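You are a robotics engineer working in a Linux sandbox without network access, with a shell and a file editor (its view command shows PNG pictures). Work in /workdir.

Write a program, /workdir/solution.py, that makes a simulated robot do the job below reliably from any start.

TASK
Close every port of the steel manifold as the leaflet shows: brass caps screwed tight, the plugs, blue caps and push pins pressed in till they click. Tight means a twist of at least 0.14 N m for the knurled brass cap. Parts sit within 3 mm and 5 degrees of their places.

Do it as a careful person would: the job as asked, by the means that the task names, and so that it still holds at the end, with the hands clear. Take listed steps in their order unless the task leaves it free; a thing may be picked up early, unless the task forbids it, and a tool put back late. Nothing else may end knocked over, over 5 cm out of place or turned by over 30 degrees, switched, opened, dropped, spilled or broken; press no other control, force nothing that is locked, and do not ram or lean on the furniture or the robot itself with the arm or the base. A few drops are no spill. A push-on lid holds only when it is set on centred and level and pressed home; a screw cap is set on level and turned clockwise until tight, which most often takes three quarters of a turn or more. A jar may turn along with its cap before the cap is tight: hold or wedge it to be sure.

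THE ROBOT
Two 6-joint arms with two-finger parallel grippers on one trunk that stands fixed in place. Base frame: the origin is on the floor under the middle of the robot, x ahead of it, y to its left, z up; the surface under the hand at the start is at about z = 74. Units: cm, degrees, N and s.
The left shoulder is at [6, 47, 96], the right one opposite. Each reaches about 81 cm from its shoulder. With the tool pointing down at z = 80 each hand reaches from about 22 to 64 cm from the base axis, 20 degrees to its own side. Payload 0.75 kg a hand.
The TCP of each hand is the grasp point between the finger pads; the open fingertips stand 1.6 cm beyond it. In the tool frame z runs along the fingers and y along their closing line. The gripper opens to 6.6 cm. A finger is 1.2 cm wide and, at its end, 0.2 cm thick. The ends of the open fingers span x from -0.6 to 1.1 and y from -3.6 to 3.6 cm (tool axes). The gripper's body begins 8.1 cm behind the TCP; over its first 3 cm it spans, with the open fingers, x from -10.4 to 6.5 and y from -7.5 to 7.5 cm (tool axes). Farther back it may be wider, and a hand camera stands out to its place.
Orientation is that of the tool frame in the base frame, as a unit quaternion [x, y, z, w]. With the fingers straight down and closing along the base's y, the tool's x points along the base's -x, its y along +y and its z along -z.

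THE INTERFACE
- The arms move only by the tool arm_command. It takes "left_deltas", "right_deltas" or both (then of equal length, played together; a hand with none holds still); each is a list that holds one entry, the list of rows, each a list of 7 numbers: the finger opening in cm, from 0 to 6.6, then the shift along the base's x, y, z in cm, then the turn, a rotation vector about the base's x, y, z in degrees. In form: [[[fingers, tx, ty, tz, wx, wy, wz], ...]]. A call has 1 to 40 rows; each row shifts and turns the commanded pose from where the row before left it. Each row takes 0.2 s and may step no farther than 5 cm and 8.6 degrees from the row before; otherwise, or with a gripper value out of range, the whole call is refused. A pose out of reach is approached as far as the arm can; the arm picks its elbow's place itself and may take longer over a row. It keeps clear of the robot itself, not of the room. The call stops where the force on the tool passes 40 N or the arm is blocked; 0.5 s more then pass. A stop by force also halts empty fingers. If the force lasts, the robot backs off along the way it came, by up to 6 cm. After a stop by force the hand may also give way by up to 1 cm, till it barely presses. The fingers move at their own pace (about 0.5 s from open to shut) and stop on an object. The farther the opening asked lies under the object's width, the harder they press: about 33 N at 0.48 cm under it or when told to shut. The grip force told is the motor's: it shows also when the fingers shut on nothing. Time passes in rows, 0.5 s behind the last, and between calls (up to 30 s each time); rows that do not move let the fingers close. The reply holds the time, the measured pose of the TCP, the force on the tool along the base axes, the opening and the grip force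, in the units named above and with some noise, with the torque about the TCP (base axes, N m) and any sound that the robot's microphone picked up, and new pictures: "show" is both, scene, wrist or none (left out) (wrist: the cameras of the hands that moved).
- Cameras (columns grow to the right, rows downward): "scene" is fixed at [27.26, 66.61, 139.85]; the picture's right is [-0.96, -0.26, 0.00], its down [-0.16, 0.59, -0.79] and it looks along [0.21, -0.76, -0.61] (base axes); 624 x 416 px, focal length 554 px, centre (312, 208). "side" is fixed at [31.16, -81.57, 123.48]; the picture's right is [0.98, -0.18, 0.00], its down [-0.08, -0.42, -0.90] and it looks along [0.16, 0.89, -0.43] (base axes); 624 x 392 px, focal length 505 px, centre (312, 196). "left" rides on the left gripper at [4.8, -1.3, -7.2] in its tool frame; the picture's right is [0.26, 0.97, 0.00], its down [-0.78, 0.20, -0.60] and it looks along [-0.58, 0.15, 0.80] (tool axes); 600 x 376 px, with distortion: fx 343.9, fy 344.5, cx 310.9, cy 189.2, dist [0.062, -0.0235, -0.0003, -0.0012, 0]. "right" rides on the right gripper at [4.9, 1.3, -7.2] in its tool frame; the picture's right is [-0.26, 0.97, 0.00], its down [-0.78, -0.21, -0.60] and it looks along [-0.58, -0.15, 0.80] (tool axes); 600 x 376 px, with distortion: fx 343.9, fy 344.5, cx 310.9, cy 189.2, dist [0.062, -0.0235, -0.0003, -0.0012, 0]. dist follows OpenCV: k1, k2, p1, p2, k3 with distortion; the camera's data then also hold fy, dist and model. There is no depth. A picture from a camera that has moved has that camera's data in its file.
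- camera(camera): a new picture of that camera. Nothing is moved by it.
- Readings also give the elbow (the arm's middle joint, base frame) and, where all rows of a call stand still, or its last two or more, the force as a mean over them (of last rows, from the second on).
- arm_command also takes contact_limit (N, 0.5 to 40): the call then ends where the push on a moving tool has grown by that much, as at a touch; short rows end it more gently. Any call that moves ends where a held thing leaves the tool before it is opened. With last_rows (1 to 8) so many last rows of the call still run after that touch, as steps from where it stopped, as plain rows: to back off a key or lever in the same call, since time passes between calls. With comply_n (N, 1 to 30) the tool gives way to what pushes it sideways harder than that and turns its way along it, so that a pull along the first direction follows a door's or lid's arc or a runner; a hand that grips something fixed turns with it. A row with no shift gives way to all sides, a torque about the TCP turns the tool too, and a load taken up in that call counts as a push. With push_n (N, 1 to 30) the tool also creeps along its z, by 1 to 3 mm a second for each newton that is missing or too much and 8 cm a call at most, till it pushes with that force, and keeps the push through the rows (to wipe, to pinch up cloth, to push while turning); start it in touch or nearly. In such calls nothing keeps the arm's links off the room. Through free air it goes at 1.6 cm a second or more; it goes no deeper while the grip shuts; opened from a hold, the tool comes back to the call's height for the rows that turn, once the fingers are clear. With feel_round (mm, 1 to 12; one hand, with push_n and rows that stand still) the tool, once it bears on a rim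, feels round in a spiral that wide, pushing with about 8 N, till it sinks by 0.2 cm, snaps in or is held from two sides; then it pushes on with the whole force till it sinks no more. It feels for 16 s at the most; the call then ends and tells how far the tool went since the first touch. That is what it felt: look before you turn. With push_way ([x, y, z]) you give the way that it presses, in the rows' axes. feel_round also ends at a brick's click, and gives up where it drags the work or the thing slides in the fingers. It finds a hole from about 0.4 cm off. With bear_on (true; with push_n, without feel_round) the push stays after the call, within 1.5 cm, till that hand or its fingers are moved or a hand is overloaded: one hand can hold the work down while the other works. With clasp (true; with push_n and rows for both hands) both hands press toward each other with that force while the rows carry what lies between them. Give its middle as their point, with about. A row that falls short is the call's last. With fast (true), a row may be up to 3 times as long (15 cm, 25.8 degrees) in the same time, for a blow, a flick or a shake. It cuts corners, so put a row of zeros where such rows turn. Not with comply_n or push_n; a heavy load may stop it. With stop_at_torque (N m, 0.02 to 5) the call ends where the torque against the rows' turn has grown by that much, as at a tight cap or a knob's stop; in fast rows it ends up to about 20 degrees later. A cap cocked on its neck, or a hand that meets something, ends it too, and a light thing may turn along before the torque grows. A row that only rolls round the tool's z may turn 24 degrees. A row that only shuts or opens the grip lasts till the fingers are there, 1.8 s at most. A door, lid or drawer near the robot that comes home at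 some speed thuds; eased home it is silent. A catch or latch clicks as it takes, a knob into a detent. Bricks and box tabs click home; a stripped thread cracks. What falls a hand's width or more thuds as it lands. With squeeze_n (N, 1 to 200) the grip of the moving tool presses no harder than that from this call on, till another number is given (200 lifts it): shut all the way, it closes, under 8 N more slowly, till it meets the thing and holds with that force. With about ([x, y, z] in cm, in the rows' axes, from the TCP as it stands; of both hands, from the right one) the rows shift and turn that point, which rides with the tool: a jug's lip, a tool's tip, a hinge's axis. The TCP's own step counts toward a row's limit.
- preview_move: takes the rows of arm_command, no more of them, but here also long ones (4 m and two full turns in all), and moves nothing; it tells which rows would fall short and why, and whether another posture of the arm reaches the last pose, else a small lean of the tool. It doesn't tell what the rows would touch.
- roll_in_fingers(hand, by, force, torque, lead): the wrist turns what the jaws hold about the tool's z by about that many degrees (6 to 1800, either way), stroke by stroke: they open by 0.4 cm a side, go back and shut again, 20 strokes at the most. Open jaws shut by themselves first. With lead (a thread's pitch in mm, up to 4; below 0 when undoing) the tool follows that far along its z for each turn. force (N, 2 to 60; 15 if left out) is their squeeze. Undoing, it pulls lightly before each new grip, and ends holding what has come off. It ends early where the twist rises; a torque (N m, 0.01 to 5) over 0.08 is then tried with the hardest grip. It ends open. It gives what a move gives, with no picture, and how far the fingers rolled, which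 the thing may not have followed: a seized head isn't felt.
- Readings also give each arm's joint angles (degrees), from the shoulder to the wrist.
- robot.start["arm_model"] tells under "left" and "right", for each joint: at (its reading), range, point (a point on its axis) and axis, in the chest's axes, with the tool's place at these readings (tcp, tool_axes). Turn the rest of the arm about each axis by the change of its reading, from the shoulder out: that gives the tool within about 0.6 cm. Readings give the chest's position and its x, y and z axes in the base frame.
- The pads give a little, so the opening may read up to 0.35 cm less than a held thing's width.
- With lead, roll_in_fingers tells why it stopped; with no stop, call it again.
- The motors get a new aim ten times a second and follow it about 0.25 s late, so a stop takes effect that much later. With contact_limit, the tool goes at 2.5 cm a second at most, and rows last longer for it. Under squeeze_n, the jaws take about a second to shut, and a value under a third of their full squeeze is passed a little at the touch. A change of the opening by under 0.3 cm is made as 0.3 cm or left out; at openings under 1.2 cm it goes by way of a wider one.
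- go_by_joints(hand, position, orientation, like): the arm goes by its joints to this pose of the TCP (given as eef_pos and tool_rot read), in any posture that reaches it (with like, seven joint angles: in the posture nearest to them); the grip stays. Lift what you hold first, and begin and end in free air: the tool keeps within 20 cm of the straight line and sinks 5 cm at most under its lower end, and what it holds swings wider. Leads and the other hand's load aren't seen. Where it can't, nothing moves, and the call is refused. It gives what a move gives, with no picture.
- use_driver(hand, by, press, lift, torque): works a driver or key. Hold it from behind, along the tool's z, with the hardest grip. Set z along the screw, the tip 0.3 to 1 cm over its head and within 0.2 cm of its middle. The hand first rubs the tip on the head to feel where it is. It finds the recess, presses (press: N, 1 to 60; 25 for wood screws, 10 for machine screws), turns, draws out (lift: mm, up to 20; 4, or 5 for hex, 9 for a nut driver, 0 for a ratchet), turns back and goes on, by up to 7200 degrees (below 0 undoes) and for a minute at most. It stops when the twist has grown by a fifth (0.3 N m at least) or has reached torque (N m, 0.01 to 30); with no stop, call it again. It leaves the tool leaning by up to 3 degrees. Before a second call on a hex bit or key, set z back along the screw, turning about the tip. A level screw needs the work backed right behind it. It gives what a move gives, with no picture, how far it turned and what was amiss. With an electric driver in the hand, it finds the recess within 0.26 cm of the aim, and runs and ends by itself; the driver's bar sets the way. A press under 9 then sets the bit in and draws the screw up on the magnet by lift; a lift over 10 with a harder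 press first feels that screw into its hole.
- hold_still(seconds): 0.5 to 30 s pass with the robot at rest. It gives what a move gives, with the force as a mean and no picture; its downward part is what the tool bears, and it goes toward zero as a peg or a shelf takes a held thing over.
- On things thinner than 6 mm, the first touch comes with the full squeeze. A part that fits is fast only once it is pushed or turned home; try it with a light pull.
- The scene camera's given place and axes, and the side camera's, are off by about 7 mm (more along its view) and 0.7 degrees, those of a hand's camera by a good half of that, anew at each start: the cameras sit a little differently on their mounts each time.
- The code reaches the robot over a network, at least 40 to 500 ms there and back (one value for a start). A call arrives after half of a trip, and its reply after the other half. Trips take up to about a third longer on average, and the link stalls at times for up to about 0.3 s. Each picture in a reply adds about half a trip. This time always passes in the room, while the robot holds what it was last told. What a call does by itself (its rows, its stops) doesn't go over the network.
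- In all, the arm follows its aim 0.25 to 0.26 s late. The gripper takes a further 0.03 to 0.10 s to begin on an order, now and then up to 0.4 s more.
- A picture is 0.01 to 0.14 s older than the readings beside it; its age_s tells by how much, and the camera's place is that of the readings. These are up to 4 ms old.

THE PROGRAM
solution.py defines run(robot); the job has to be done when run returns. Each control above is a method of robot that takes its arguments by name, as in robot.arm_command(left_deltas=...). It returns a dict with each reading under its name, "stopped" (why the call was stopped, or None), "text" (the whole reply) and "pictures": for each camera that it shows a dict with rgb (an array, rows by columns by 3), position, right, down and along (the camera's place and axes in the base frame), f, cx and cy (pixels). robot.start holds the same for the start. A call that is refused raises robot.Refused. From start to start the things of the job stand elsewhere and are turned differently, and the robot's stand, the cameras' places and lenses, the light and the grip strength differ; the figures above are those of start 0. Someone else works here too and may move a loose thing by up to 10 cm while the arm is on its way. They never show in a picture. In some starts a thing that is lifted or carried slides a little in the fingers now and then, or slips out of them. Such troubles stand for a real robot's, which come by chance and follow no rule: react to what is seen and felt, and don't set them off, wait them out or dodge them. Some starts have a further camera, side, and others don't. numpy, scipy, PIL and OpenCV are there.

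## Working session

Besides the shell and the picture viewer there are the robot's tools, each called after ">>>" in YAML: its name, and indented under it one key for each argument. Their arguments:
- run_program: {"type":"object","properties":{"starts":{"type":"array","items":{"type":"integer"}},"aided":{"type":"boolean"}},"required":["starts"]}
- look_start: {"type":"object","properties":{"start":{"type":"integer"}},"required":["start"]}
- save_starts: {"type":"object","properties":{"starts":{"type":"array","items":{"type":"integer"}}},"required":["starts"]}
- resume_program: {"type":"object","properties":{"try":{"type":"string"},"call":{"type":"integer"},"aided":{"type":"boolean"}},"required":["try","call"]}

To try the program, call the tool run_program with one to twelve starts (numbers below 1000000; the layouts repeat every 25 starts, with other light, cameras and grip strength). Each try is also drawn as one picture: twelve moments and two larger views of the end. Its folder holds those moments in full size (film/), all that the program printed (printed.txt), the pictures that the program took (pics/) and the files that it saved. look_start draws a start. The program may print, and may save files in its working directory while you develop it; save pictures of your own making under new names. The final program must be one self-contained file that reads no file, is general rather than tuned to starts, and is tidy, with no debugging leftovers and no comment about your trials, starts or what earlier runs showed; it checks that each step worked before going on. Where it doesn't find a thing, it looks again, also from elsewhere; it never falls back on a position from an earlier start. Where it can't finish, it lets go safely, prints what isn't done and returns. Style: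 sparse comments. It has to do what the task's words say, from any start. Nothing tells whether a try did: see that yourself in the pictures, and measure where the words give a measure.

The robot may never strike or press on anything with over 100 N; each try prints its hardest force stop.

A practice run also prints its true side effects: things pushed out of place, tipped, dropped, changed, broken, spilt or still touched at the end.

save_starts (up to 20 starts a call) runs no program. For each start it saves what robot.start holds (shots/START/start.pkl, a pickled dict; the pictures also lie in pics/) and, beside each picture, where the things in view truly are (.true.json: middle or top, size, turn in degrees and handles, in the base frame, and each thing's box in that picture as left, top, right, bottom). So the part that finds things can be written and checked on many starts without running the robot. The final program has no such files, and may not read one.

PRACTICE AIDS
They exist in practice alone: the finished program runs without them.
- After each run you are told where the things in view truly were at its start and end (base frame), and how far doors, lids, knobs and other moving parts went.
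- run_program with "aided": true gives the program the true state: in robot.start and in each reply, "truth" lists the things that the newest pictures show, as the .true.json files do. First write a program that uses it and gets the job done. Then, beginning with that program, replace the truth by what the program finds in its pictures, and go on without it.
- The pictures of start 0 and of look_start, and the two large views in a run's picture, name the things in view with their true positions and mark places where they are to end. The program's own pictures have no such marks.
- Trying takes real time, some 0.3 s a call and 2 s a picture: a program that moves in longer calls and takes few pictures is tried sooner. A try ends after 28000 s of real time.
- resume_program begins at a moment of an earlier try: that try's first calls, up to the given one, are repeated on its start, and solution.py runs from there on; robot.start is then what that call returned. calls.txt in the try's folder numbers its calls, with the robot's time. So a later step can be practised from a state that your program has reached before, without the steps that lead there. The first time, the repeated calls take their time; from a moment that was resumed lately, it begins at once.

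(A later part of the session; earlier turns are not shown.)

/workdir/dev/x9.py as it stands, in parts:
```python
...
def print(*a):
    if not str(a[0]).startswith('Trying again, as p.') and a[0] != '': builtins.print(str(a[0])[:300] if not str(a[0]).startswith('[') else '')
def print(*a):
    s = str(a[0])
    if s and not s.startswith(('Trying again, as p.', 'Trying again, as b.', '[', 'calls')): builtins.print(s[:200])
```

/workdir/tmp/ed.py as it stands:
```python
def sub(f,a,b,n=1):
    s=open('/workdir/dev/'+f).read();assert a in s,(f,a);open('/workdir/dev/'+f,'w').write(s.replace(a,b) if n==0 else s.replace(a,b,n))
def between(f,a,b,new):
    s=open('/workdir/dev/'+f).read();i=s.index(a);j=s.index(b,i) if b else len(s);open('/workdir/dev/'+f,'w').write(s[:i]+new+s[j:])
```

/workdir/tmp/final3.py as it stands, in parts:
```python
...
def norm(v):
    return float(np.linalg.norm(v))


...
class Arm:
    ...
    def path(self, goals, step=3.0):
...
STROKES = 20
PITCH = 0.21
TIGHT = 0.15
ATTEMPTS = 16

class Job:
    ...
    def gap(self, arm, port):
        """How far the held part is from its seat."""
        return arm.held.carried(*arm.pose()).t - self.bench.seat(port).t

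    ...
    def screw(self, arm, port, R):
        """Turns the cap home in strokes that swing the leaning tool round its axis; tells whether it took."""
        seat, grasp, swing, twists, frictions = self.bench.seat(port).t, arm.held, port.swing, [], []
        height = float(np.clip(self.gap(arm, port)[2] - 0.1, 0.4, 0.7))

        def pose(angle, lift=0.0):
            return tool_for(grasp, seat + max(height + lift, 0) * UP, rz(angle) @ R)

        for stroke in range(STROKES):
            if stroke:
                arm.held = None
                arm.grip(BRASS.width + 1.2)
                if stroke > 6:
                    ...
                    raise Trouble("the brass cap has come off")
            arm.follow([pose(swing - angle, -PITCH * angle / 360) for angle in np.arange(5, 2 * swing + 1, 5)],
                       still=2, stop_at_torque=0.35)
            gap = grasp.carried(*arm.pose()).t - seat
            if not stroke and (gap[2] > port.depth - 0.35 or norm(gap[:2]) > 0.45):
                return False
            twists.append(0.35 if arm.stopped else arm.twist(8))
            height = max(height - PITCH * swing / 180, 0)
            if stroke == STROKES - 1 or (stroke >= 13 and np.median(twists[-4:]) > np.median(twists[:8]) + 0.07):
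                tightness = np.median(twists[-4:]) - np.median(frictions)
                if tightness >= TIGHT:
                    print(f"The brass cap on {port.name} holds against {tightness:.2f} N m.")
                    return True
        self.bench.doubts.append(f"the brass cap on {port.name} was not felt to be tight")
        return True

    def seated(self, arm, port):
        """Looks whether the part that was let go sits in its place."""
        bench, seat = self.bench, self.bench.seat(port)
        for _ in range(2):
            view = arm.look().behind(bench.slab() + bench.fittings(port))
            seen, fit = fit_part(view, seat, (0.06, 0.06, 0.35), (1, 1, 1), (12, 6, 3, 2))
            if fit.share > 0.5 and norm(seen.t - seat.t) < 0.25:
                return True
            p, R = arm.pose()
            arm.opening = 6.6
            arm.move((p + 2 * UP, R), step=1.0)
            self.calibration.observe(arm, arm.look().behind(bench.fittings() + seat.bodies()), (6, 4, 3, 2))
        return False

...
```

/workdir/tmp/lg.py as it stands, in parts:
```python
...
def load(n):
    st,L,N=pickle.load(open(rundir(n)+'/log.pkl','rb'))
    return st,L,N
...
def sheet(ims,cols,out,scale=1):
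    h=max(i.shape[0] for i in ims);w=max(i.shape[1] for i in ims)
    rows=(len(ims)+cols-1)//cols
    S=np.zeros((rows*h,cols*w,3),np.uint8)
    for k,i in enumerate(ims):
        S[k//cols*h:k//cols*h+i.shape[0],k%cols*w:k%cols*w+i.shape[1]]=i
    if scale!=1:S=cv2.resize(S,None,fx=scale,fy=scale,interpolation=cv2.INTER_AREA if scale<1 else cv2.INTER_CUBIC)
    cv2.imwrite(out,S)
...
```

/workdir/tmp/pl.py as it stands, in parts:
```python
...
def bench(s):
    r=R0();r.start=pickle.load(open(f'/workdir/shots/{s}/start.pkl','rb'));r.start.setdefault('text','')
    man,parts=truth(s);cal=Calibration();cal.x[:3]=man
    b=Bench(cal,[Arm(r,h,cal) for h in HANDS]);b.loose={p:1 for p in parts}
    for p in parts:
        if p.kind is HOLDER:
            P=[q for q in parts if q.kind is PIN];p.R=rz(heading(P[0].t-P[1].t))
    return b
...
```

View /workdir/tmp/a.png

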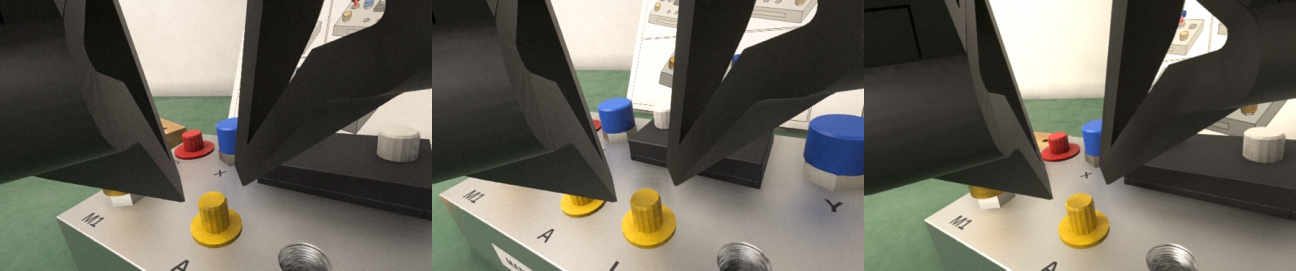

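```bash
cd /workdir && cat > solution.py <<'EOF'
import numpy as np
from scipy.spatial.transform import Rotation
def run(robot):
    s = robot.start
    h = min(("left", "right"), key=lambda h: abs(s[h + "_grip_width"] - 2.4))
    z = Rotation.from_quat(s[h + "_tool_rot"]).as_matrix()[:, 2]
    def go(o, a):
        r = robot.arm_command(**{h + "_deltas": [[[o, 0, 0, 0, *map(float, z * a / 3)]] * 3 + [[o] + [0] * 6] * 3]})
        return int(100 * -np.array(r[h + "_torque"]) @ z)
    def yaw():
        r = robot.camera(camera=h); T = r["truth"]; T = T.get("things", []) if isinstance(T, dict) else T
        return [t["yaw"] for t in T if "brass" in t["name"] and t["centre"][2] > 79]
    print(h, s[h + "_grip_width"], s[h + "_gripper_force"], "tilt", round(float(np.degrees(np.arccos(-z[2])))), yaw())
    print("held+", [go(0, 3) for _ in range(8)], yaw())
    go(3.7, 0)
    print("free+", [go(3.7, 3) for _ in range(6)], "free-", [go(3.7, -6) for _ in range(6)])
    go(0, 0); go(0, 0)
    print("undo", [go(0, -3) for _ in range(10)], yaw())
EOF
```

```text
(no output)
```

>>> resume_program:
  try: "056_start1037"
  call: 239
  aided: true

```text
start 1037: the program ran to its end; ended at 571 s after 36 calls; force stops 0; side effects: none; picture: runs/057_start1037/film.png
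truly, at the start (base frame, cm): valve face cover middle [56.9, 18.9, 74.7], turned -105.0 degrees; large port plug middle [64.2, -15.8, 75.3], turned -90.0 degrees; large port plug middle [60.9, -23.8, 75.3], turned -93.0 degrees; small port plug middle [51.5, -22.0, 75.3], turned -64.0 degrees; small port plug middle [46.4, -21.7, 75.3], turned -85.0 degrees; small port plug middle [65.9, -28.2, 75.3], turned -121.0 degrees; thread cap middle [43.4, -12.7, 74.8], turned -108.0 degrees; thread cap middle [48.6, -28.5, 74.8], turned -122.0 degrees; knurled brass cap middle [49.7, 18.6, 74.9], turned -66.0 degrees; knurled brass cap middle [43.5, 18.9, 74.9], turned -111.0 degrees; push pin middle [66.1, 23.7, 76.2], turned -54.0 degrees; push pin middle [68.7, 20.2, 76.2], turned -54.0 degrees; steel manifold middle [55.7, 1.0, 77.3], turned -90.0 degrees; push pin holder middle [67.4, 22.0, 75.3], turned -54.0 degrees
truly, at the end (base frame, cm): valve face cover middle [56.9, 18.9, 74.7], turned -105.0 degrees; large port plug middle [64.2, -15.8, 75.3], turned -90.0 degrees; large port plug middle [60.9, -23.8, 75.3], turned -93.0 degrees; small port plug middle [51.5, -22.0, 75.3], turned -64.0 degrees; small port plug middle [46.4, -21.7, 75.3], turned -85.0 degrees; small port plug middle [65.9, -28.2, 75.3], turned -121.0 degrees; thread cap middle [43.4, -12.7, 74.8], turned -108.0 degrees; thread cap middle [48.6, -28.5, 74.8], turned -122.0 degrees; knurled brass cap middle [49.7, 18.6, 74.9], turned -66.0 degrees; knurled brass cap middle [52.5, 10.6, 80.2], turned -67.0 degrees; push pin middle [66.1, 23.7, 76.2], turned -54.0 degrees; push pin middle [68.7, 20.2, 76.2], turned -54.0 degrees; steel manifold middle [55.7, 1.0, 77.3], turned -90.0 degrees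; push pin holder middle [67.4, 22.0, 75.3], turned -54.0 degrees; leaflet middle [79.5, -7.8, 87.3], turned -89.0 degrees
left 2.35 27.2 tilt 5 [-67.0]
held+ [31, 22, 17, 1, 8, 10, 14, 11] [-67.0]
free+ [9, 8, 6, 10, 13, 6] free- [-12, -9, -10, -9, -7, -11]
undo [-10, -12, -14, -9, -5, -10, -6, -9, -12, -9] [-67.0]
```

>>> resume_program:
  try: "056_start1043"
  call: 229
  aided: true

```text
start 1043: the program ran to its end; ended at 560 s after 36 calls; force stops 0; side effects: mf test1 is still touched; picture: runs/058_start1043/film.png
truly, at the start (base frame, cm): valve face cover middle [54.9, 22.6, 74.7], turned -115.0 degrees; large port plug middle [68.8, -10.3, 75.3], turned -96.0 degrees; large port plug middle [67.8, -23.9, 75.3], turned -64.0 degrees; small port plug middle [52.8, -17.6, 75.3], turned -71.0 degrees; small port plug middle [67.9, -15.9, 75.3], turned -103.0 degrees; small port plug middle [57.8, -17.6, 75.3], turned -118.0 degrees; thread cap middle [42.9, -18.7, 74.8], turned -80.0 degrees; thread cap middle [38.3, -25.1, 74.8], turned -114.0 degrees; knurled brass cap middle [38.5, 14.3, 74.9], turned -86.0 degrees; knurled brass cap middle [44.8, 16.8, 74.9], turned -62.0 degrees; push pin middle [69.1, 27.5, 76.2], turned -109.0 degrees; push pin middle [67.7, 23.3, 76.2], turned -109.0 degrees; steel manifold middle [55.7, 1.0, 77.3], turned -90.0 degrees
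truly, at the end (base frame, cm): valve face cover middle [54.9, 22.6, 74.7], turned -115.0 degrees; large port plug middle [68.8, -10.3, 75.3], turned -96.0 degrees; large port plug middle [67.8, -23.9, 75.3], turned -64.0 degrees; small port plug middle [52.8, -17.6, 75.3], turned -71.0 degrees; small port plug middle [67.9, -15.9, 75.3], turned -103.0 degrees; small port plug middle [57.8, -17.6, 75.3], turned -118.0 degrees; thread cap middle [42.9, -18.7, 74.8], turned -80.0 degrees; thread cap middle [38.3, -25.1, 74.8], turned -114.0 degrees; knurled brass cap middle [38.5, 14.3, 74.9], turned -86.0 degrees; knurled brass cap middle [52.5, 10.6, 80.2], turned -17.0 degrees; push pin middle [69.1, 27.5, 76.2], turned -109.0 degrees; push pin middle [67.7, 23.3, 76.2], turned -109.0 degrees; steel manifold middle [55.7, 1.0, 77.3], turned -90.0 degrees; push pin holder middle [68.4, 25.4, 75.3], turned -109.0 degrees; leaflet middle [82.3, -2.4, 87.3], turned -92.0 degrees
left 2.39 28.9 tilt 8 [-17.0]
held+ [22, 28, 31, 39, 35, 36, 20, 23] [-17.0]
free+ [9, 12, 7, 12, 5, 13] free- [-10, -6, -2, -7, -8, -9]
undo [-21, -19, -32, -20, -26, -29, -26, -25, -25, -23] [-17.0]
```

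```bash
cd /workdir && cp tmp/final3.py solution.py && echo restored
```

```text
restored
```

```bash
cd /workdir/tmp && python3 - <<'EOF'
from ed import *
between('p5.py','            if stroke == STROKES - 1 or','    def seated(self','''            if stroke == STROKES - 1 or (stroke >= 13 and np.median(twists[-4:]) > np.median(twists[:8]) + 0.07):
                tightness = max(tightness, np.median(twists[-4:]) - np.median(frictions))
            if tightness >= AMPLY_TIGHT:
                break
        say(1, 'twists', ' '.join(str(int(100 * t)) for t in twists), np.array(frictions))
        if tightness >= TIGHT:
            print(f"The brass cap on {port.name} holds against {tightness:.2f} N m.")
        else:
            self.bench.doubts.append(f"the brass cap on {port.name} was not felt to be tight")
        return True

''')
sub('p5.py','''        height = float(np.clip(self.gap(arm, port)[2] - 0.1, 0.4, 0.7))
''','''        height, tightness = float(np.clip(self.gap(arm, port)[2] - 0.1, 0.4, 0.7)), 0.0
''')
sub('p5.py','TIGHT = 0.15\n','TIGHT, AMPLY_TIGHT = 0.15, 0.19\n')
EOF
cd .. && dev/final && cp solution.py tmp/final4.py && diff tmp/final3.py tmp/final4.py
```

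```text
undefined set()
1956 lines; long: []
1400c1400
< TIGHT = 0.15
---
> TIGHT, AMPLY_TIGHT = 0.15, 0.19
1695c1695
<         height = float(np.clip(self.gap(arm, port)[2] - 0.1, 0.4, 0.7))
---
>         height, tightness = float(np.clip(self.gap(arm, port)[2] - 0.1, 0.4, 0.7)), 0.0
1719,1723c1719,1725
<                 tightness = np.median(twists[-4:]) - np.median(frictions)
<                 if tightness >= TIGHT:
<                     print(f"The brass cap on {port.name} holds against {tightness:.2f} N m.")
<                     return True
<         self.bench.doubts.append(f"the brass cap on {port.name} was not felt to be tight")
---
>                 tightness = max(tightness, np.median(twists[-4:]) - np.median(frictions))
>             if tightness >= AMPLY_TIGHT:
>                 break
>         if tightness >= TIGHT:
>             print(f"The brass cap on {port.name} holds against {tightness:.2f} N m.")
>         else:
>             self.bench.doubts.append(f"the brass cap on {port.name} was not felt to be tight")
```

>>> run_program:
  starts: [1048,1049,1050,1051,1052,1053,1054,1055,1056,1057,1058,1059]

```text
start 1048: the program ran to its end; ended at 1639 s after 876 calls; force stops 0; side effects: none; picture: runs/059_start1048/film.png
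truly, at the start (base frame, cm): valve face cover middle [56.9, 23.4, 74.7], turned -83.0 degrees; large port plug middle [63.9, -15.6, 75.3], turned -82.0 degrees; large port plug middle [64.2, -26.2, 75.3], turned -92.0 degrees; small port plug middle [49.7, -15.1, 75.3], turned -87.0 degrees; small port plug middle [63.6, -20.5, 75.3], turned -106.0 degrees; small port plug middle [58.0, -24.3, 75.3], turned -110.0 degrees; thread cap middle [41.0, -16.7, 74.8], turned -102.0 degrees; thread cap middle [47.9, -21.9, 74.8], turned -121.0 degrees; knurled brass cap middle [46.1, 21.7, 74.9], turned -62.0 degrees; knurled brass cap middle [37.9, 26.7, 74.9], turned -52.0 degrees; push pin middle [64.9, 29.2, 76.2], turned -104.0 degrees; push pin middle [63.9, 24.9, 76.2], turned -104.0 degrees; push pin holder middle [64.4, 27.1, 75.3], turned -104.0 degrees; steel manifold middle [55.7, 1.0, 77.3], turned -90.0 degrees
truly, at the end (base frame, cm): valve face cover middle [58.6, 1.0, 79.2], turned -90.0 degrees; large port plug middle [58.7, -8.8, 78.7], turned -74.0 degrees; large port plug middle [58.7, 10.8, 78.7], turned -43.0 degrees; small port plug middle [52.5, -2.6, 78.7], turned -75.0 degrees; small port plug middle [52.5, 4.6, 78.7], turned -79.0 degrees; small port plug middle [52.5, 1.0, 78.7], turned -88.0 degrees; thread cap middle [58.7, 7.0, 80.2], turned -74.0 degrees; thread cap middle [58.7, -5.0, 80.2], turned 171.0 degrees; knurled brass cap middle [52.5, 10.6, 80.2], turned -23.0 degrees; knurled brass cap middle [52.5, -8.6, 80.2], turned -68.0 degrees; push pin middle [58.7, 3.2, 79.6], turned -122.0 degrees; push pin middle [58.7, -1.2, 79.6], turned -164.0 degrees; push pin holder middle [64.5, 27.0, 75.3], turned -104.0 degrees
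The brass cap on M1 holds against 0.20 N m.
The brass cap on M2 holds against 0.23 N m.
Every port is closed.

start 1049: the program ran to its end; ended at 1728 s after 832 calls; force stops 0; side effects: none; picture: runs/059_start1049/film.png
truly, at the start (base frame, cm): valve face cover middle [52.1, 26.4, 74.7], turned -66.0 degrees; large port plug middle [64.5, -16.3, 75.3], turned -86.0 degrees; large port plug middle [66.4, -21.6, 75.3], turned -56.0 degrees; small port plug middle [52.1, -19.0, 75.3], turned -78.0 degrees; small port plug middle [47.3, -17.3, 75.3], turned -95.0 degrees; small port plug middle [49.7, -23.3, 75.3], turned -79.0 degrees; thread cap middle [41.3, -11.6, 74.8], turned -73.0 degrees; thread cap middle [35.0, -11.0, 74.8], turned -62.0 degrees; knurled brass cap middle [44.7, 12.9, 74.9], turned -105.0 degrees; knurled brass cap middle [40.6, 19.0, 74.9], turned -66.0 degrees; push pin middle [66.3, 25.1, 76.2], turned -99.0 degrees; push pin middle [65.6, 20.7, 76.2], turned -99.0 degrees; steel manifold middle [55.7, 1.0, 77.3], turned -90.0 degrees; push pin holder middle [66.0, 22.9, 75.3], turned -99.0 degrees
truly, at the end (base frame, cm): valve face cover middle [58.7, 1.0, 79.2], turned -90.0 degrees; large port plug middle [58.7, -8.8, 78.7], turned -73.0 degrees; large port plug middle [58.7, 10.8, 78.7], turned -13.0 degrees; small port plug middle [52.5, 1.0, 78.7], turned -57.0 degrees; small port plug middle [52.5, -2.6, 78.7], turned -80.0 degrees; small port plug middle [52.5, 4.6, 78.7], turned -140.0 degrees; thread cap middle [58.7, -5.0, 80.2], turned -149.0 degrees; thread cap middle [58.7, 7.0, 80.2], turned -45.0 degrees; knurled brass cap middle [52.5, -8.6, 80.2], turned -93.0 degrees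; knurled brass cap middle [52.5, 10.6, 80.2], turned -20.0 degrees; push pin middle [58.7, 3.2, 79.6], turned -119.0 degrees; push pin middle [58.7, -1.2, 79.6], turned -76.0 degrees
The brass cap on M1 holds against 0.21 N m.
The brass cap on M2 holds against 0.25 N m.
Every port is closed.

start 1050: the program ran to its end; ended at 2019 s after 947 calls; force stops 0; side effects: none; picture: runs/059_start1050/film.png
truly, at the start (base frame, cm): valve face cover middle [59.1, 23.6, 74.7], turned -94.0 degrees; large port plug middle [68.7, -9.1, 75.3], turned -77.0 degrees; large port plug middle [68.7, -19.7, 75.3], turned -106.0 degrees; small port plug middle [54.7, -17.3, 75.3], turned -106.0 degrees; small port plug middle [60.0, -24.0, 75.3], turned -63.0 degrees; small port plug middle [58.0, -33.4, 75.3], turned -85.0 degrees; thread cap middle [41.6, -13.3, 74.8], turned -110.0 degrees; thread cap middle [49.0, -28.6, 74.8], turned -75.0 degrees; knurled brass cap middle [35.6, 11.0, 74.9], turned -79.0 degrees; knurled brass cap middle [48.2, 23.0, 74.9], turned -63.0 degrees; push pin middle [67.0, 28.2, 76.2], turned -80.0 degrees; push pin middle [67.8, 23.9, 76.2], turned -80.0 degrees; steel manifold middle [55.7, 1.0, 77.3], turned -90.0 degrees
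truly, at the end (base frame, cm): valve face cover middle [58.7, 1.0, 79.2], turned -89.0 degrees; large port plug middle [58.7, -8.8, 78.7], turned 7.0 degrees; large port plug middle [58.7, 10.8, 78.7], turned -32.0 degrees; small port plug middle [52.5, -2.6, 78.7], turned -90.0 degrees; small port plug middle [52.5, 1.0, 78.7], turned -39.0 degrees; small port plug middle [52.5, 4.6, 78.7], turned -122.0 degrees; thread cap middle [58.7, 7.0, 80.2], turned -92.0 degrees; thread cap middle [58.7, -5.0, 80.2], turned -145.0 degrees; knurled brass cap middle [52.5, -8.6, 80.2], turned -58.0 degrees; knurled brass cap middle [52.5, 10.6, 80.2], turned -26.0 degrees; push pin middle [58.7, 3.2, 79.6], turned -98.0 degrees; push pin middle [58.7, -1.2, 79.6], turned -117.0 degrees
The brass cap on M1 holds against 0.21 N m.
The brass cap on M2 holds against 0.35 N m.
Trying again, as the cover does not lie flat.
Trying again, as the left arm has no room for the cover.
Every port is closed.

start 1051: the program ran to its end; ended at 1772 s after 913 calls; force stops 0; side effects: none; picture: runs/059_start1051/film.png
truly, at the start (base frame, cm): valve face cover middle [50.7, 22.7, 74.7], turned -104.0 degrees; large port plug middle [72.1, -17.2, 75.3], turned -63.0 degrees; large port plug middle [64.3, -26.7, 75.3], turned -114.0 degrees; small port plug middle [50.6, -22.2, 75.3], turned -104.0 degrees; small port plug middle [56.8, -25.6, 75.3], turned -113.0 degrees; small port plug middle [56.0, -31.2, 75.3], turned -92.0 degrees; thread cap middle [41.9, -12.1, 74.8], turned -61.0 degrees; thread cap middle [48.1, -27.5, 74.8], turned -64.0 degrees; knurled brass cap middle [46.1, 14.4, 74.9], turned -109.0 degrees; knurled brass cap middle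 [44.1, 21.2, 74.9], turned -107.0 degrees; push pin middle [67.0, 12.2, 76.2], turned -92.0 degrees; push pin middle [66.8, 7.8, 76.2], turned -92.0 degrees; steel manifold middle [55.7, 1.0, 77.3], turned -90.0 degrees; push pin holder middle [66.9, 10.0, 75.3], turned -92.0 degrees
truly, at the end (base frame, cm): valve face cover middle [58.7, 1.0, 79.2], turned -90.0 degrees; large port plug middle [58.7, -8.8, 78.7], turned -16.0 degrees; large port plug middle [58.7, 10.8, 78.7], turned -63.0 degrees; small port plug middle [52.5, 4.6, 78.7], turned -161.0 degrees; small port plug middle [52.5, 1.0, 78.7], turned -116.0 degrees; small port plug middle [52.5, -2.6, 78.7], turned -66.0 degrees; thread cap middle [58.7, 7.0, 80.2], turned -52.0 degrees; thread cap middle [58.7, -5.0, 80.2], turned -144.0 degrees; knurled brass cap middle [52.5, -8.6, 80.2], turned -100.0 degrees; knurled brass cap middle [52.5, 10.6, 80.2], turned -67.0 degrees; push pin middle [58.7, -1.2, 79.6], turned -84.0 degrees; push pin middle [58.7, 3.2, 79.6], turned -91.0 degrees
The brass cap on M1 holds against 0.21 N m.
The brass cap on M2 holds against 0.25 N m.
Trying again, as the push pin is not seen where it was.
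Trying again, as the push pin is not seen where it was.
Trying again, as the push pin is not seen where it was.
Trying again, as the push pin is not seen where it was.
Every port is closed.

start 1052: the program ran to its end; ended at 1524 s after 904 calls; force stops 2, the hardest at 40 N; side effects: none; picture: runs/059_start1052/film.png
truly, at the start (base frame, cm): valve face cover middle [54.1, 18.6, 74.7], turned -97.0 degrees; large port plug middle [68.3, -19.3, 75.3], turned -78.0 degrees; large port plug middle [62.4, -28.3, 75.3], turned -110.0 degrees; small port plug middle [56.0, -15.3, 75.3], turned -120.0 degrees; small port plug middle [67.6, -13.0, 75.3], turned -90.0 degrees; small port plug middle [46.9, -30.1, 75.3], turned -109.0 degrees; thread cap middle [49.0, -14.4, 74.8], turned -109.0 degrees; thread cap middle [61.0, -20.4, 74.8], turned -78.0 degrees; knurled brass cap middle [38.3, 16.2, 74.9], turned -83.0 degrees; knurled brass cap middle [49.0, 27.7, 74.9], turned -121.0 degrees; push pin middle [64.2, 27.7, 76.2], turned -89.0 degrees; push pin middle [64.3, 23.3, 76.2], turned -89.0 degrees; steel manifold middle [55.7, 1.0, 77.3], turned -90.0 degrees; push pin holder middle [64.2, 25.5, 75.3], turned -89.0 degrees
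truly, at the end (base frame, cm): valve face cover middle [58.7, 1.0, 79.2], turned -90.0 degrees; large port plug middle [58.7, -8.8, 78.7], turned -41.0 degrees; large port plug middle [58.7, 10.8, 78.7], turned -64.0 degrees; small port plug middle [52.5, 1.0, 78.7], turned -106.0 degrees; small port plug middle [52.5, -2.6, 78.7], turned -103.0 degrees; small port plug middle [52.5, 4.6, 78.7], turned 16.0 degrees; thread cap middle [58.7, 7.0, 80.2], turned -98.0 degrees; thread cap middle [58.7, -5.0, 80.2], turned -58.0 degrees; knurled brass cap middle [52.5, -8.6, 80.2], turned -70.0 degrees; knurled brass cap middle [52.5, 10.6, 80.2], turned -91.0 degrees; push pin middle [58.7, 3.2, 79.5], turned -114.0 degrees; push pin middle [58.7, -1.2, 79.7], turned -142.0 degrees; push pin holder middle [64.3, 25.5, 75.3], turned -90.0 degrees
The brass cap on M1 holds against 0.27 N m.
The brass cap on M2 holds against 0.31 N m.
Trying again, as the left arm was stopped: stopped in row 6 (left hand): the force on the tool passed its limit at 40 N (the readings are from after the stop); the commanded pose is now the measured one.
Trying again, as the left arm was stopped: stopped in row 3 (left hand): the force on the tool passed its limit at 40 N (the readings are from after the stop); the commanded pose is now the measured one.
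Every port is closed.

start 1053: the program ran to its end; ended at 1650 s after 943 calls; force stops 0; side effects: none; picture: runs/059_start1053/film.png
truly, at the start (base frame, cm): valve face cover middle [51.8, 22.6, 74.7], turned -89.0 degrees; large port plug middle [65.9, -19.2, 75.3], turned -84.0 degrees; large port plug middle [63.8, -26.7, 75.3], turned -103.0 degrees; small port plug middle [43.4, -11.9, 75.3], turned -103.0 degrees; small port plug middle [58.2, -22.1, 75.3], turned -64.0 degrees; small port plug middle [58.4, -16.5, 75.3], turned -106.0 degrees; thread cap middle [42.6, -6.2, 74.8], turned -80.0 degrees; thread cap middle [46.4, -19.3, 74.8], turned -99.0 degrees; knurled brass cap middle [37.9, 11.7, 74.9], turned -65.0 degrees; knurled brass cap middle [44.4, 20.0, 74.9], turned -79.0 degrees; push pin middle [66.2, 28.8, 76.2], turned -108.0 degrees; push pin middle [64.8, 24.6, 76.2], turned -108.0 degrees; push pin holder middle [65.5, 26.7, 75.3], turned -108.0 degrees; steel manifold middle [55.7, 1.0, 77.3], turned -90.0 degrees
truly, at the end (base frame, cm): valve face cover middle [58.7, 1.0, 79.2], turned -90.0 degrees; large port plug middle [58.7, -8.8, 78.7], turned -60.0 degrees; large port plug middle [58.7, 10.8, 78.7], turned -56.0 degrees; small port plug middle [52.5, -2.6, 78.7], turned -97.0 degrees; small port plug middle [52.5, 1.0, 78.7], turned -44.0 degrees; thread cap middle [58.7, 7.0, 80.2], turned -71.0 degrees; thread cap middle [58.7, -5.0, 80.2], turned 0.0 degrees; knurled brass cap middle [52.5, 10.6, 80.2], turned -10.0 degrees; knurled brass cap middle [52.5, -8.6, 80.2], turned -73.0 degrees; push pin middle [58.7, -1.2, 79.6], turned -98.0 degrees; push pin middle [58.7, 3.2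, 79.6], turned -127.0 degrees; push pin holder middle [65.6, 26.7, 75.3], turned -108.0 degrees
The brass cap on M1 holds against 0.28 N m.
Trying again, as the brass cap is not seen where it was.
The brass cap on M2 holds against 0.31 N m.
Trying again, as the left arm has no room for the cover.
Trying again, as the cover does not lie flat.
Every port is closed.

start 1054: the program ran to its end; ended at 1875 s after 1045 calls; force stops 0; side effects: none; picture: runs/059_start1054/film.png
truly, at the start (base frame, cm): valve face cover middle [56.1, 19.8, 74.7], turned -101.0 degrees; large port plug middle [66.8, -17.9, 75.3], turned -107.0 degrees; large port plug middle [65.8, -26.9, 75.3], turned -118.0 degrees; small port plug middle [44.8, -9.9, 75.3], turned -91.0 degrees; small port plug middle [46.0, -22.4, 75.3], turned -77.0 degrees; small port plug middle [52.2, -18.1, 75.3], turned -107.0 degrees; thread cap middle [39.7, -18.5, 74.8], turned -104.0 degrees; thread cap middle [38.3, -23.4, 74.8], turned -99.0 degrees; knurled brass cap middle [37.9, 12.0, 74.9], turned -91.0 degrees; knurled brass cap middle [50.1, 27.6, 74.9], turned -72.0 degrees; push pin middle [65.1, 23.7, 76.2], turned -114.0 degrees; push pin middle [63.3, 19.7, 76.2], turned -114.0 degrees; steel manifold middle [55.7, 1.0, 77.3], turned -90.0 degrees
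truly, at the end (base frame, cm): valve face cover middle [58.6, 1.0, 79.2], turned -90.0 degrees; large port plug middle [58.7, -8.8, 78.7], turned -88.0 degrees; large port plug middle [58.7, 10.8, 78.7], turned -88.0 degrees; small port plug middle [52.5, -2.6, 78.7], turned -85.0 degrees; small port plug middle [52.5, 4.6, 78.7], turned 33.0 degrees; small port plug middle [52.5, 1.0, 78.7], turned -96.0 degrees; thread cap middle [58.7, -5.0, 80.2], turned 160.0 degrees; thread cap middle [58.7, 7.0, 80.2], turned -71.0 degrees; knurled brass cap middle [52.5, -8.6, 80.2], turned -71.0 degrees; knurled brass cap middle [52.5, 10.6, 80.2], turned -56.0 degrees; push pin middle [58.7, -1.2, 79.6], turned -100.0 degrees; push pin middle [58.7, 3.2, 79.6], turned -128.0 degrees
Trying again, as the brass cap is not seen where it was.
The brass cap on M1 holds against 0.20 N m.
Trying again, as the left arm was stopped: stopped in row 7 (left hand): the held thing left the tool; the commanded pose is now the measured one.
The brass cap on M2 holds against 0.24 N m.
Trying again, as the left arm has no room for the cover.
Trying again, as the cover does not lie flat.
Trying again, as the right arm has no room for the cover.
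Every port is closed.

start 1055: the program ran to its end; ended at 1714 s after 851 calls; force stops 0; side effects: none; picture: runs/059_start1055/film.png
truly, at the start (base frame, cm): valve face cover middle [55.8, 24.7, 74.7], turned -88.0 degrees; large port plug middle [63.2, -14.4, 75.3], turned -77.0 degrees; large port plug middle [62.8, -29.3, 75.3], turned -94.0 degrees; small port plug middle [53.6, -17.0, 75.3], turned -68.0 degrees; small port plug middle [42.7, -24.9, 75.3], turned -128.0 degrees; small port plug middle [55.1, -31.4, 75.3], turned -100.0 degrees; thread cap middle [45.2, -9.2, 74.8], turned -71.0 degrees; thread cap middle [49.7, -29.6, 74.8], turned -90.0 degrees; knurled brass cap middle [44.3, 21.1, 74.9], turned -114.0 degrees; knurled brass cap middle [48.6, 26.6, 74.9], turned -54.0 degrees; push pin middle [71.5, 26.4, 76.2], turned -89.0 degrees; push pin middle [71.6, 22.0, 76.2], turned -89.0 degrees; steel manifold middle [55.7, 1.0, 77.3], turned -90.0 degrees
truly, at the end (base frame, cm): valve face cover middle [58.7, 1.0, 79.2], turned -90.0 degrees; large port plug middle [58.7, -8.8, 78.7], turned -72.0 degrees; large port plug middle [58.7, 10.8, 78.7], turned -48.0 degrees; small port plug middle [52.5, 1.0, 78.7], turned -54.0 degrees; small port plug middle [52.5, 4.6, 78.7], turned 144.0 degrees; small port plug middle [52.5, -2.6, 78.7], turned -70.0 degrees; thread cap middle [58.7, 7.0, 80.2], turned -69.0 degrees; thread cap middle [58.7, -5.0, 80.2], turned 16.0 degrees; knurled brass cap middle [52.5, -8.6, 80.2], turned -112.0 degrees; knurled brass cap middle [52.5, 10.6, 80.2], turned -21.0 degrees; push pin middle [58.7, -1.2, 79.6], turned -120.0 degrees; push pin middle [58.7, 3.2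, 79.5], turned -107.0 degrees
The brass cap on M1 holds against 0.20 N m.
The brass cap on M2 holds against 0.28 N m.
Every port is closed.

start 1056: the program ran to its end; ended at 1913 s after 885 calls; force stops 0; side effects: none; picture: runs/059_start1056/film.png
truly, at the start (base frame, cm): valve face cover middle [55.3, 21.2, 74.7], turned -72.0 degrees; large port plug middle [65.5, -16.4, 75.3], turned -98.0 degrees; large port plug middle [67.8, -25.0, 75.3], turned -96.0 degrees; small port plug middle [49.6, -16.8, 75.3], turned -96.0 degrees; small port plug middle [57.3, -19.3, 75.3], turned -113.0 degrees; small port plug middle [68.1, -29.9, 75.3], turned -58.0 degrees; thread cap middle [37.0, -7.9, 74.8], turned -92.0 degrees; thread cap middle [36.2, -15.5, 74.8], turned -94.0 degrees; knurled brass cap middle [38.3, 15.3, 74.9], turned -55.0 degrees; knurled brass cap middle [39.9, 26.2, 74.9], turned -55.0 degrees; push pin middle [64.2, 21.3, 76.2], turned -94.0 degrees; push pin middle [64.0, 16.9, 76.2], turned -94.0 degrees; steel manifold middle [55.7, 1.0, 77.3], turned -90.0 degrees; push pin holder middle [64.1, 19.1, 75.3], turned -94.0 degrees
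truly, at the end (base frame, cm): valve face cover middle [58.7, 1.0, 79.2], turned -90.0 degrees; large port plug middle [58.7, -8.8, 78.7], turned -84.0 degrees; large port plug middle [58.7, 10.8, 78.7], turned -67.0 degrees; small port plug middle [52.5, -2.6, 78.7], turned -77.0 degrees; small port plug middle [52.5, 1.0, 78.7], turned -97.0 degrees; small port plug middle [52.5, 4.6, 78.7], turned -32.0 degrees; thread cap middle [58.7, 7.0, 80.2], turned -78.0 degrees; thread cap middle [58.7, -5.0, 80.2], turned 163.0 degrees; knurled brass cap middle [52.5, 10.6, 80.2], turned 13.0 degrees; knurled brass cap middle [52.5, -8.6, 80.2], turned -51.0 degrees; push pin middle [58.7, -1.2, 79.6], turned -99.0 degrees; push pin middle [58.7, 3.2, 79.6], turned -109.0 degrees
Trying again, as the brass cap is not seen where it was.
The brass cap on M1 holds against 0.28 N m.
The brass cap on M2 holds against 0.29 N m.
Every port is closed.

start 1057: the program ran to its end; ended at 1520 s after 896 calls; force stops 0; side effects: none; picture: runs/059_start1057/film.png
truly, at the start (base frame, cm): valve face cover middle [58.7, 26.8, 74.7], turned -88.0 degrees; large port plug middle [65.2, -15.1, 75.3], turned -113.0 degrees; large port plug middle [62.7, -21.3, 75.3], turned -104.0 degrees; small port plug middle [43.0, -7.4, 75.3], turned -84.0 degrees; small port plug middle [54.6, -23.3, 75.3], turned -93.0 degrees; small port plug middle [48.6, -21.2, 75.3], turned -118.0 degrees; thread cap middle [44.7, -16.5, 74.8], turned -109.0 degrees; thread cap middle [46.0, -27.5, 74.8], turned -99.0 degrees; knurled brass cap middle [46.1, 20.2, 74.9], turned -87.0 degrees; knurled brass cap middle [50.6, 30.2, 74.9], turned -107.0 degrees; push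 pin middle [68.1, 25.5, 76.2], turned -93.0 degrees; push pin middle [67.9, 21.1, 76.2], turned -93.0 degrees; steel manifold middle [55.7, 1.0, 77.3], turned -90.0 degrees
truly, at the end (base frame, cm): valve face cover middle [58.7, 1.0, 79.2], turned -90.0 degrees; large port plug middle [58.7, -8.8, 78.7], turned -100.0 degrees; large port plug middle [58.7, 10.8, 78.7], turned -86.0 degrees; small port plug middle [52.5, 4.6, 78.7], turned -77.0 degrees; small port plug middle [52.5, 1.0, 78.7], turned -76.0 degrees; small port plug middle [52.5, -2.6, 78.7], turned -104.0 degrees; thread cap middle [58.7, 7.0, 80.2], turned -85.0 degrees; thread cap middle [58.7, -5.0, 80.2], turned -176.0 degrees; knurled brass cap middle [52.5, 10.6, 80.2], turned -47.0 degrees; knurled brass cap middle [52.5, -8.6, 80.2], turned -120.0 degrees; push pin middle [58.7, -1.2, 79.5], turned -119.0 degrees; push pin middle [58.7, 3.2, 79.6], turned -118.0 degrees
The brass cap on M1 holds against 0.29 N m.
The brass cap on M2 holds against 0.36 N m.
Trying again, as the red plug is not seen where it was.
Every port is closed.

start 1058: the program ran to its end; ended at 1753 s after 914 calls; force stops 0; side effects: none; picture: runs/059_start1058/film.png
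truly, at the start (base frame, cm): valve face cover middle [50.3, 26.2, 74.7], turned -122.0 degrees; large port plug middle [65.7, -12.2, 75.3], turned -80.0 degrees; large port plug middle [64.7, -29.9, 75.3], turned -110.0 degrees; small port plug middle [54.9, -15.5, 75.3], turned -127.0 degrees; small port plug middle [46.6, -19.8, 75.3], turned -55.0 degrees; small port plug middle [57.2, -27.1, 75.3], turned -91.0 degrees; thread cap middle [45.9, -12.0, 74.8], turned -125.0 degrees; thread cap middle [38.4, -19.9, 74.8], turned -55.0 degrees; knurled brass cap middle [36.9, 7.0, 74.9], turned -68.0 degrees; knurled brass cap middle [60.7, 30.8, 74.9], turned -124.0 degrees; push pin middle [70.9, 24.7, 76.2], turned -108.0 degrees; push pin middle [69.6, 20.5, 76.2], turned -108.0 degrees; steel manifold middle [55.7, 1.0, 77.3], turned -90.0 degrees; push pin holder middle [70.3, 22.6, 75.3], turned -108.0 degrees
truly, at the end (base frame, cm): valve face cover middle [58.7, 1.0, 79.2], turned -90.0 degrees; large port plug middle [58.7, -8.8, 78.7], turned -75.0 degrees; large port plug middle [58.7, 10.8, 78.7], turned -53.0 degrees; small port plug middle [52.5, 1.0, 78.7], turned -101.0 degrees; small port plug middle [52.5, 4.6, 78.7], turned 42.0 degrees; small port plug middle [52.5, -2.7, 78.7], turned -63.0 degrees; thread cap middle [58.7, 7.0, 80.2], turned -117.0 degrees; thread cap middle [58.7, -5.0, 80.2], turned 53.0 degrees; knurled brass cap middle [52.5, 10.6, 80.2], turned -9.0 degrees; knurled brass cap middle [52.5, -8.6, 80.2], turned -139.0 degrees; push pin middle [58.7, -1.2, 79.6], turned -129.0 degrees; push pin middle [58.7, 3.2, 79.6], turned -128.0 degrees
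The brass cap on M1 holds against 0.26 N m.
The brass cap on M2 holds against 0.25 N m.
Trying again, as the right arm has no room for the yellow plug.
Every port is closed.

start 1059: the program ran to its end; ended at 1436 s after 827 calls; force stops 0; side effects: none; picture: runs/059_start1059/film.png
truly, at the start (base frame, cm): valve face cover middle [54.9, 20.7, 74.7], turned -124.0 degrees; large port plug middle [61.6, -20.2, 75.3], turned -90.0 degrees; large port plug middle [73.9, -21.7, 75.3], turned -89.0 degrees; small port plug middle [45.8, -11.3, 75.3], turned -104.0 degrees; small port plug middle [49.1, -23.3, 75.3], turned -80.0 degrees; small port plug middle [44.3, -25.8, 75.3], turned -80.0 degrees; thread cap middle [40.8, -12.2, 74.8], turned -81.0 degrees; thread cap middle [62.0, -24.9, 74.8], turned -87.0 degrees; knurled brass cap middle [38.7, 10.9, 74.9], turned -97.0 degrees; knurled brass cap middle [47.7, 18.3, 74.9], turned -57.0 degrees; push pin middle [65.1, 25.4, 76.2], turned -91.0 degrees; push pin middle [65.0, 21.0, 76.2], turned -91.0 degrees; steel manifold middle [55.7, 1.0, 77.3], turned -90.0 degrees; push pin holder middle [65.0, 23.2, 75.3], turned -91.0 degrees
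truly, at the end (base frame, cm): valve face cover middle [58.7, 1.0, 79.2], turned -90.0 degrees; large port plug middle [58.7, 10.8, 78.7], turned -57.0 degrees; large port plug middle [58.7, -8.8, 78.7], turned -38.0 degrees; small port plug middle [52.5, 1.0, 78.7], turned -110.0 degrees; small port plug middle [52.5, -2.6, 78.7], turned -62.0 degrees; small port plug middle [52.5, 4.6, 78.7], turned -164.0 degrees; thread cap middle [58.7, 7.0, 80.2], turned -64.0 degrees; thread cap middle [58.7, -5.0, 80.2], turned -84.0 degrees; knurled brass cap middle [52.5, -8.6, 80.2], turned -75.0 degrees; knurled brass cap middle [52.5, 10.6, 80.2], turned -16.0 degrees; push pin middle [58.7, 3.2, 79.6], turned -121.0 degrees; push pin middle [58.7, -1.2, 79.6], turned -123.0 degrees; push pin holder middle [65.0, 23.2, 75.3], turned -92.0 degrees
Trying again, as the brass cap is not seen where it was.
The brass cap on M1 holds against 0.22 N m.
The brass cap on M2 holds against 0.26 N m.
Every port is closed.
```

```bash
cd /workdir && python3 - <<'EOF'
import glob,json,cv2,numpy as np,sys
sys.path.insert(0,'tmp')
from lg import sheet
def pics(s):
    return sorted(glob.glob(f'runs/059_start{s}/pics/*_[lr]*.png'),key=lambda f:int(f.split('/')[-1].split('_')[0]))
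def front(f,pt):
    j=json.load(open(f[:-3]+'json'));p=np.array(j['position']);a=np.array(j['along'])
    d=np.array(pt)-p;r=np.linalg.norm(d)
    return 17<r<23 and d@a/r>0.992
ims=[]
for s in (1050,1053,1054):
    fs=[f for f in pics(s) if int(f.split('/')[-1].split('_')[0])>300 and front(f,(58.7,1,79.2))]
    print(s,[f.split('/')[-1] for f in fs])
    for f in (fs[:2]+fs[-1:]):
        im=np.ascontiguousarray(cv2.imread(f)[::-1,::-1][90:290,160:440]);cv2.putText(im,f'{s} '+f.split('/')[-1],(4,16),0,.5,(0,0,255),2);ims.append(im)
sheet(ims,3,'tmp/a.png',1.3)
EOF
```

```text
1050 ['467_left.png', '469_left.png', '476_left.png', '478_left.png', '480_left.png', '553_left.png', '992_right.png']
1053 ['533_left.png', '535_left.png', '542_left.png', '544_left.png', '548_left.png', '588_right.png', '590_right.png', '987_right.png']
1054 ['344_right.png', '560_left.png', '562_left.png', '569_left.png', '571_left.png', '574_left.png', '650_right.png', '652_right.png', '1088_right.png', '1090_right.png']
```

View /workdir/tmp/a.png

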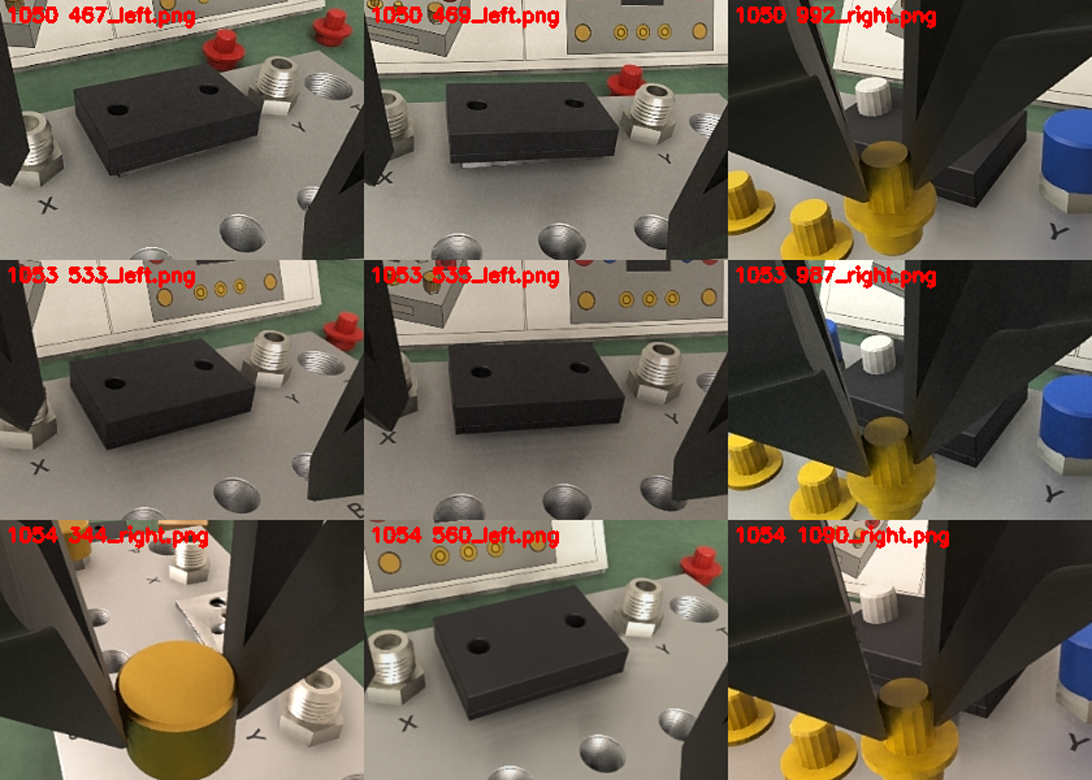

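```bash
cd /workdir && cmp solution.py tmp/final4.py && echo same && wc -l solution.py && ls runs | tail -15 && cat runs/059_start1052/printed.txt | head -60
```

```text
same
1956 solution.py
056_start1047
057_start1037
058_start1043
059_start1048
059_start1049
059_start1050
059_start1051
059_start1052
059_start1053
059_start1054
059_start1055
059_start1056
059_start1057
059_start1058
059_start1059
The brass cap on M1 holds against 0.27 N m.
The brass cap on M2 holds against 0.31 N m.
Trying again, as the left arm was stopped: stopped in row 6 (left hand): the force on the tool passed its limit at 40 N (the readings are from after the stop); the commanded pose is now the measured one.
Trying again, as the left arm was stopped: stopped in row 3 (left hand): the force on the tool passed its limit at 40 N (the readings are from after the stop); the commanded pose is now the measured one.
Every port is closed.
```

```bash
cd /workdir && ls runs/059_start1052 && grep -n -i "force\|stop" runs/059_start1052/calls.txt | head -40; wc -l runs/059_start1052/calls.txt; head -5 runs/059_start1052/calls.txt
```

```text
calls.txt
film
film.png
pics
printed.txt
solution.py
904 runs/059_start1052/calls.txt
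1 1.3 s arm_command
2 4.7 s arm_command
3 7.7 s arm_command
4 8.4 s arm_command
5 9.5 s arm_command
```

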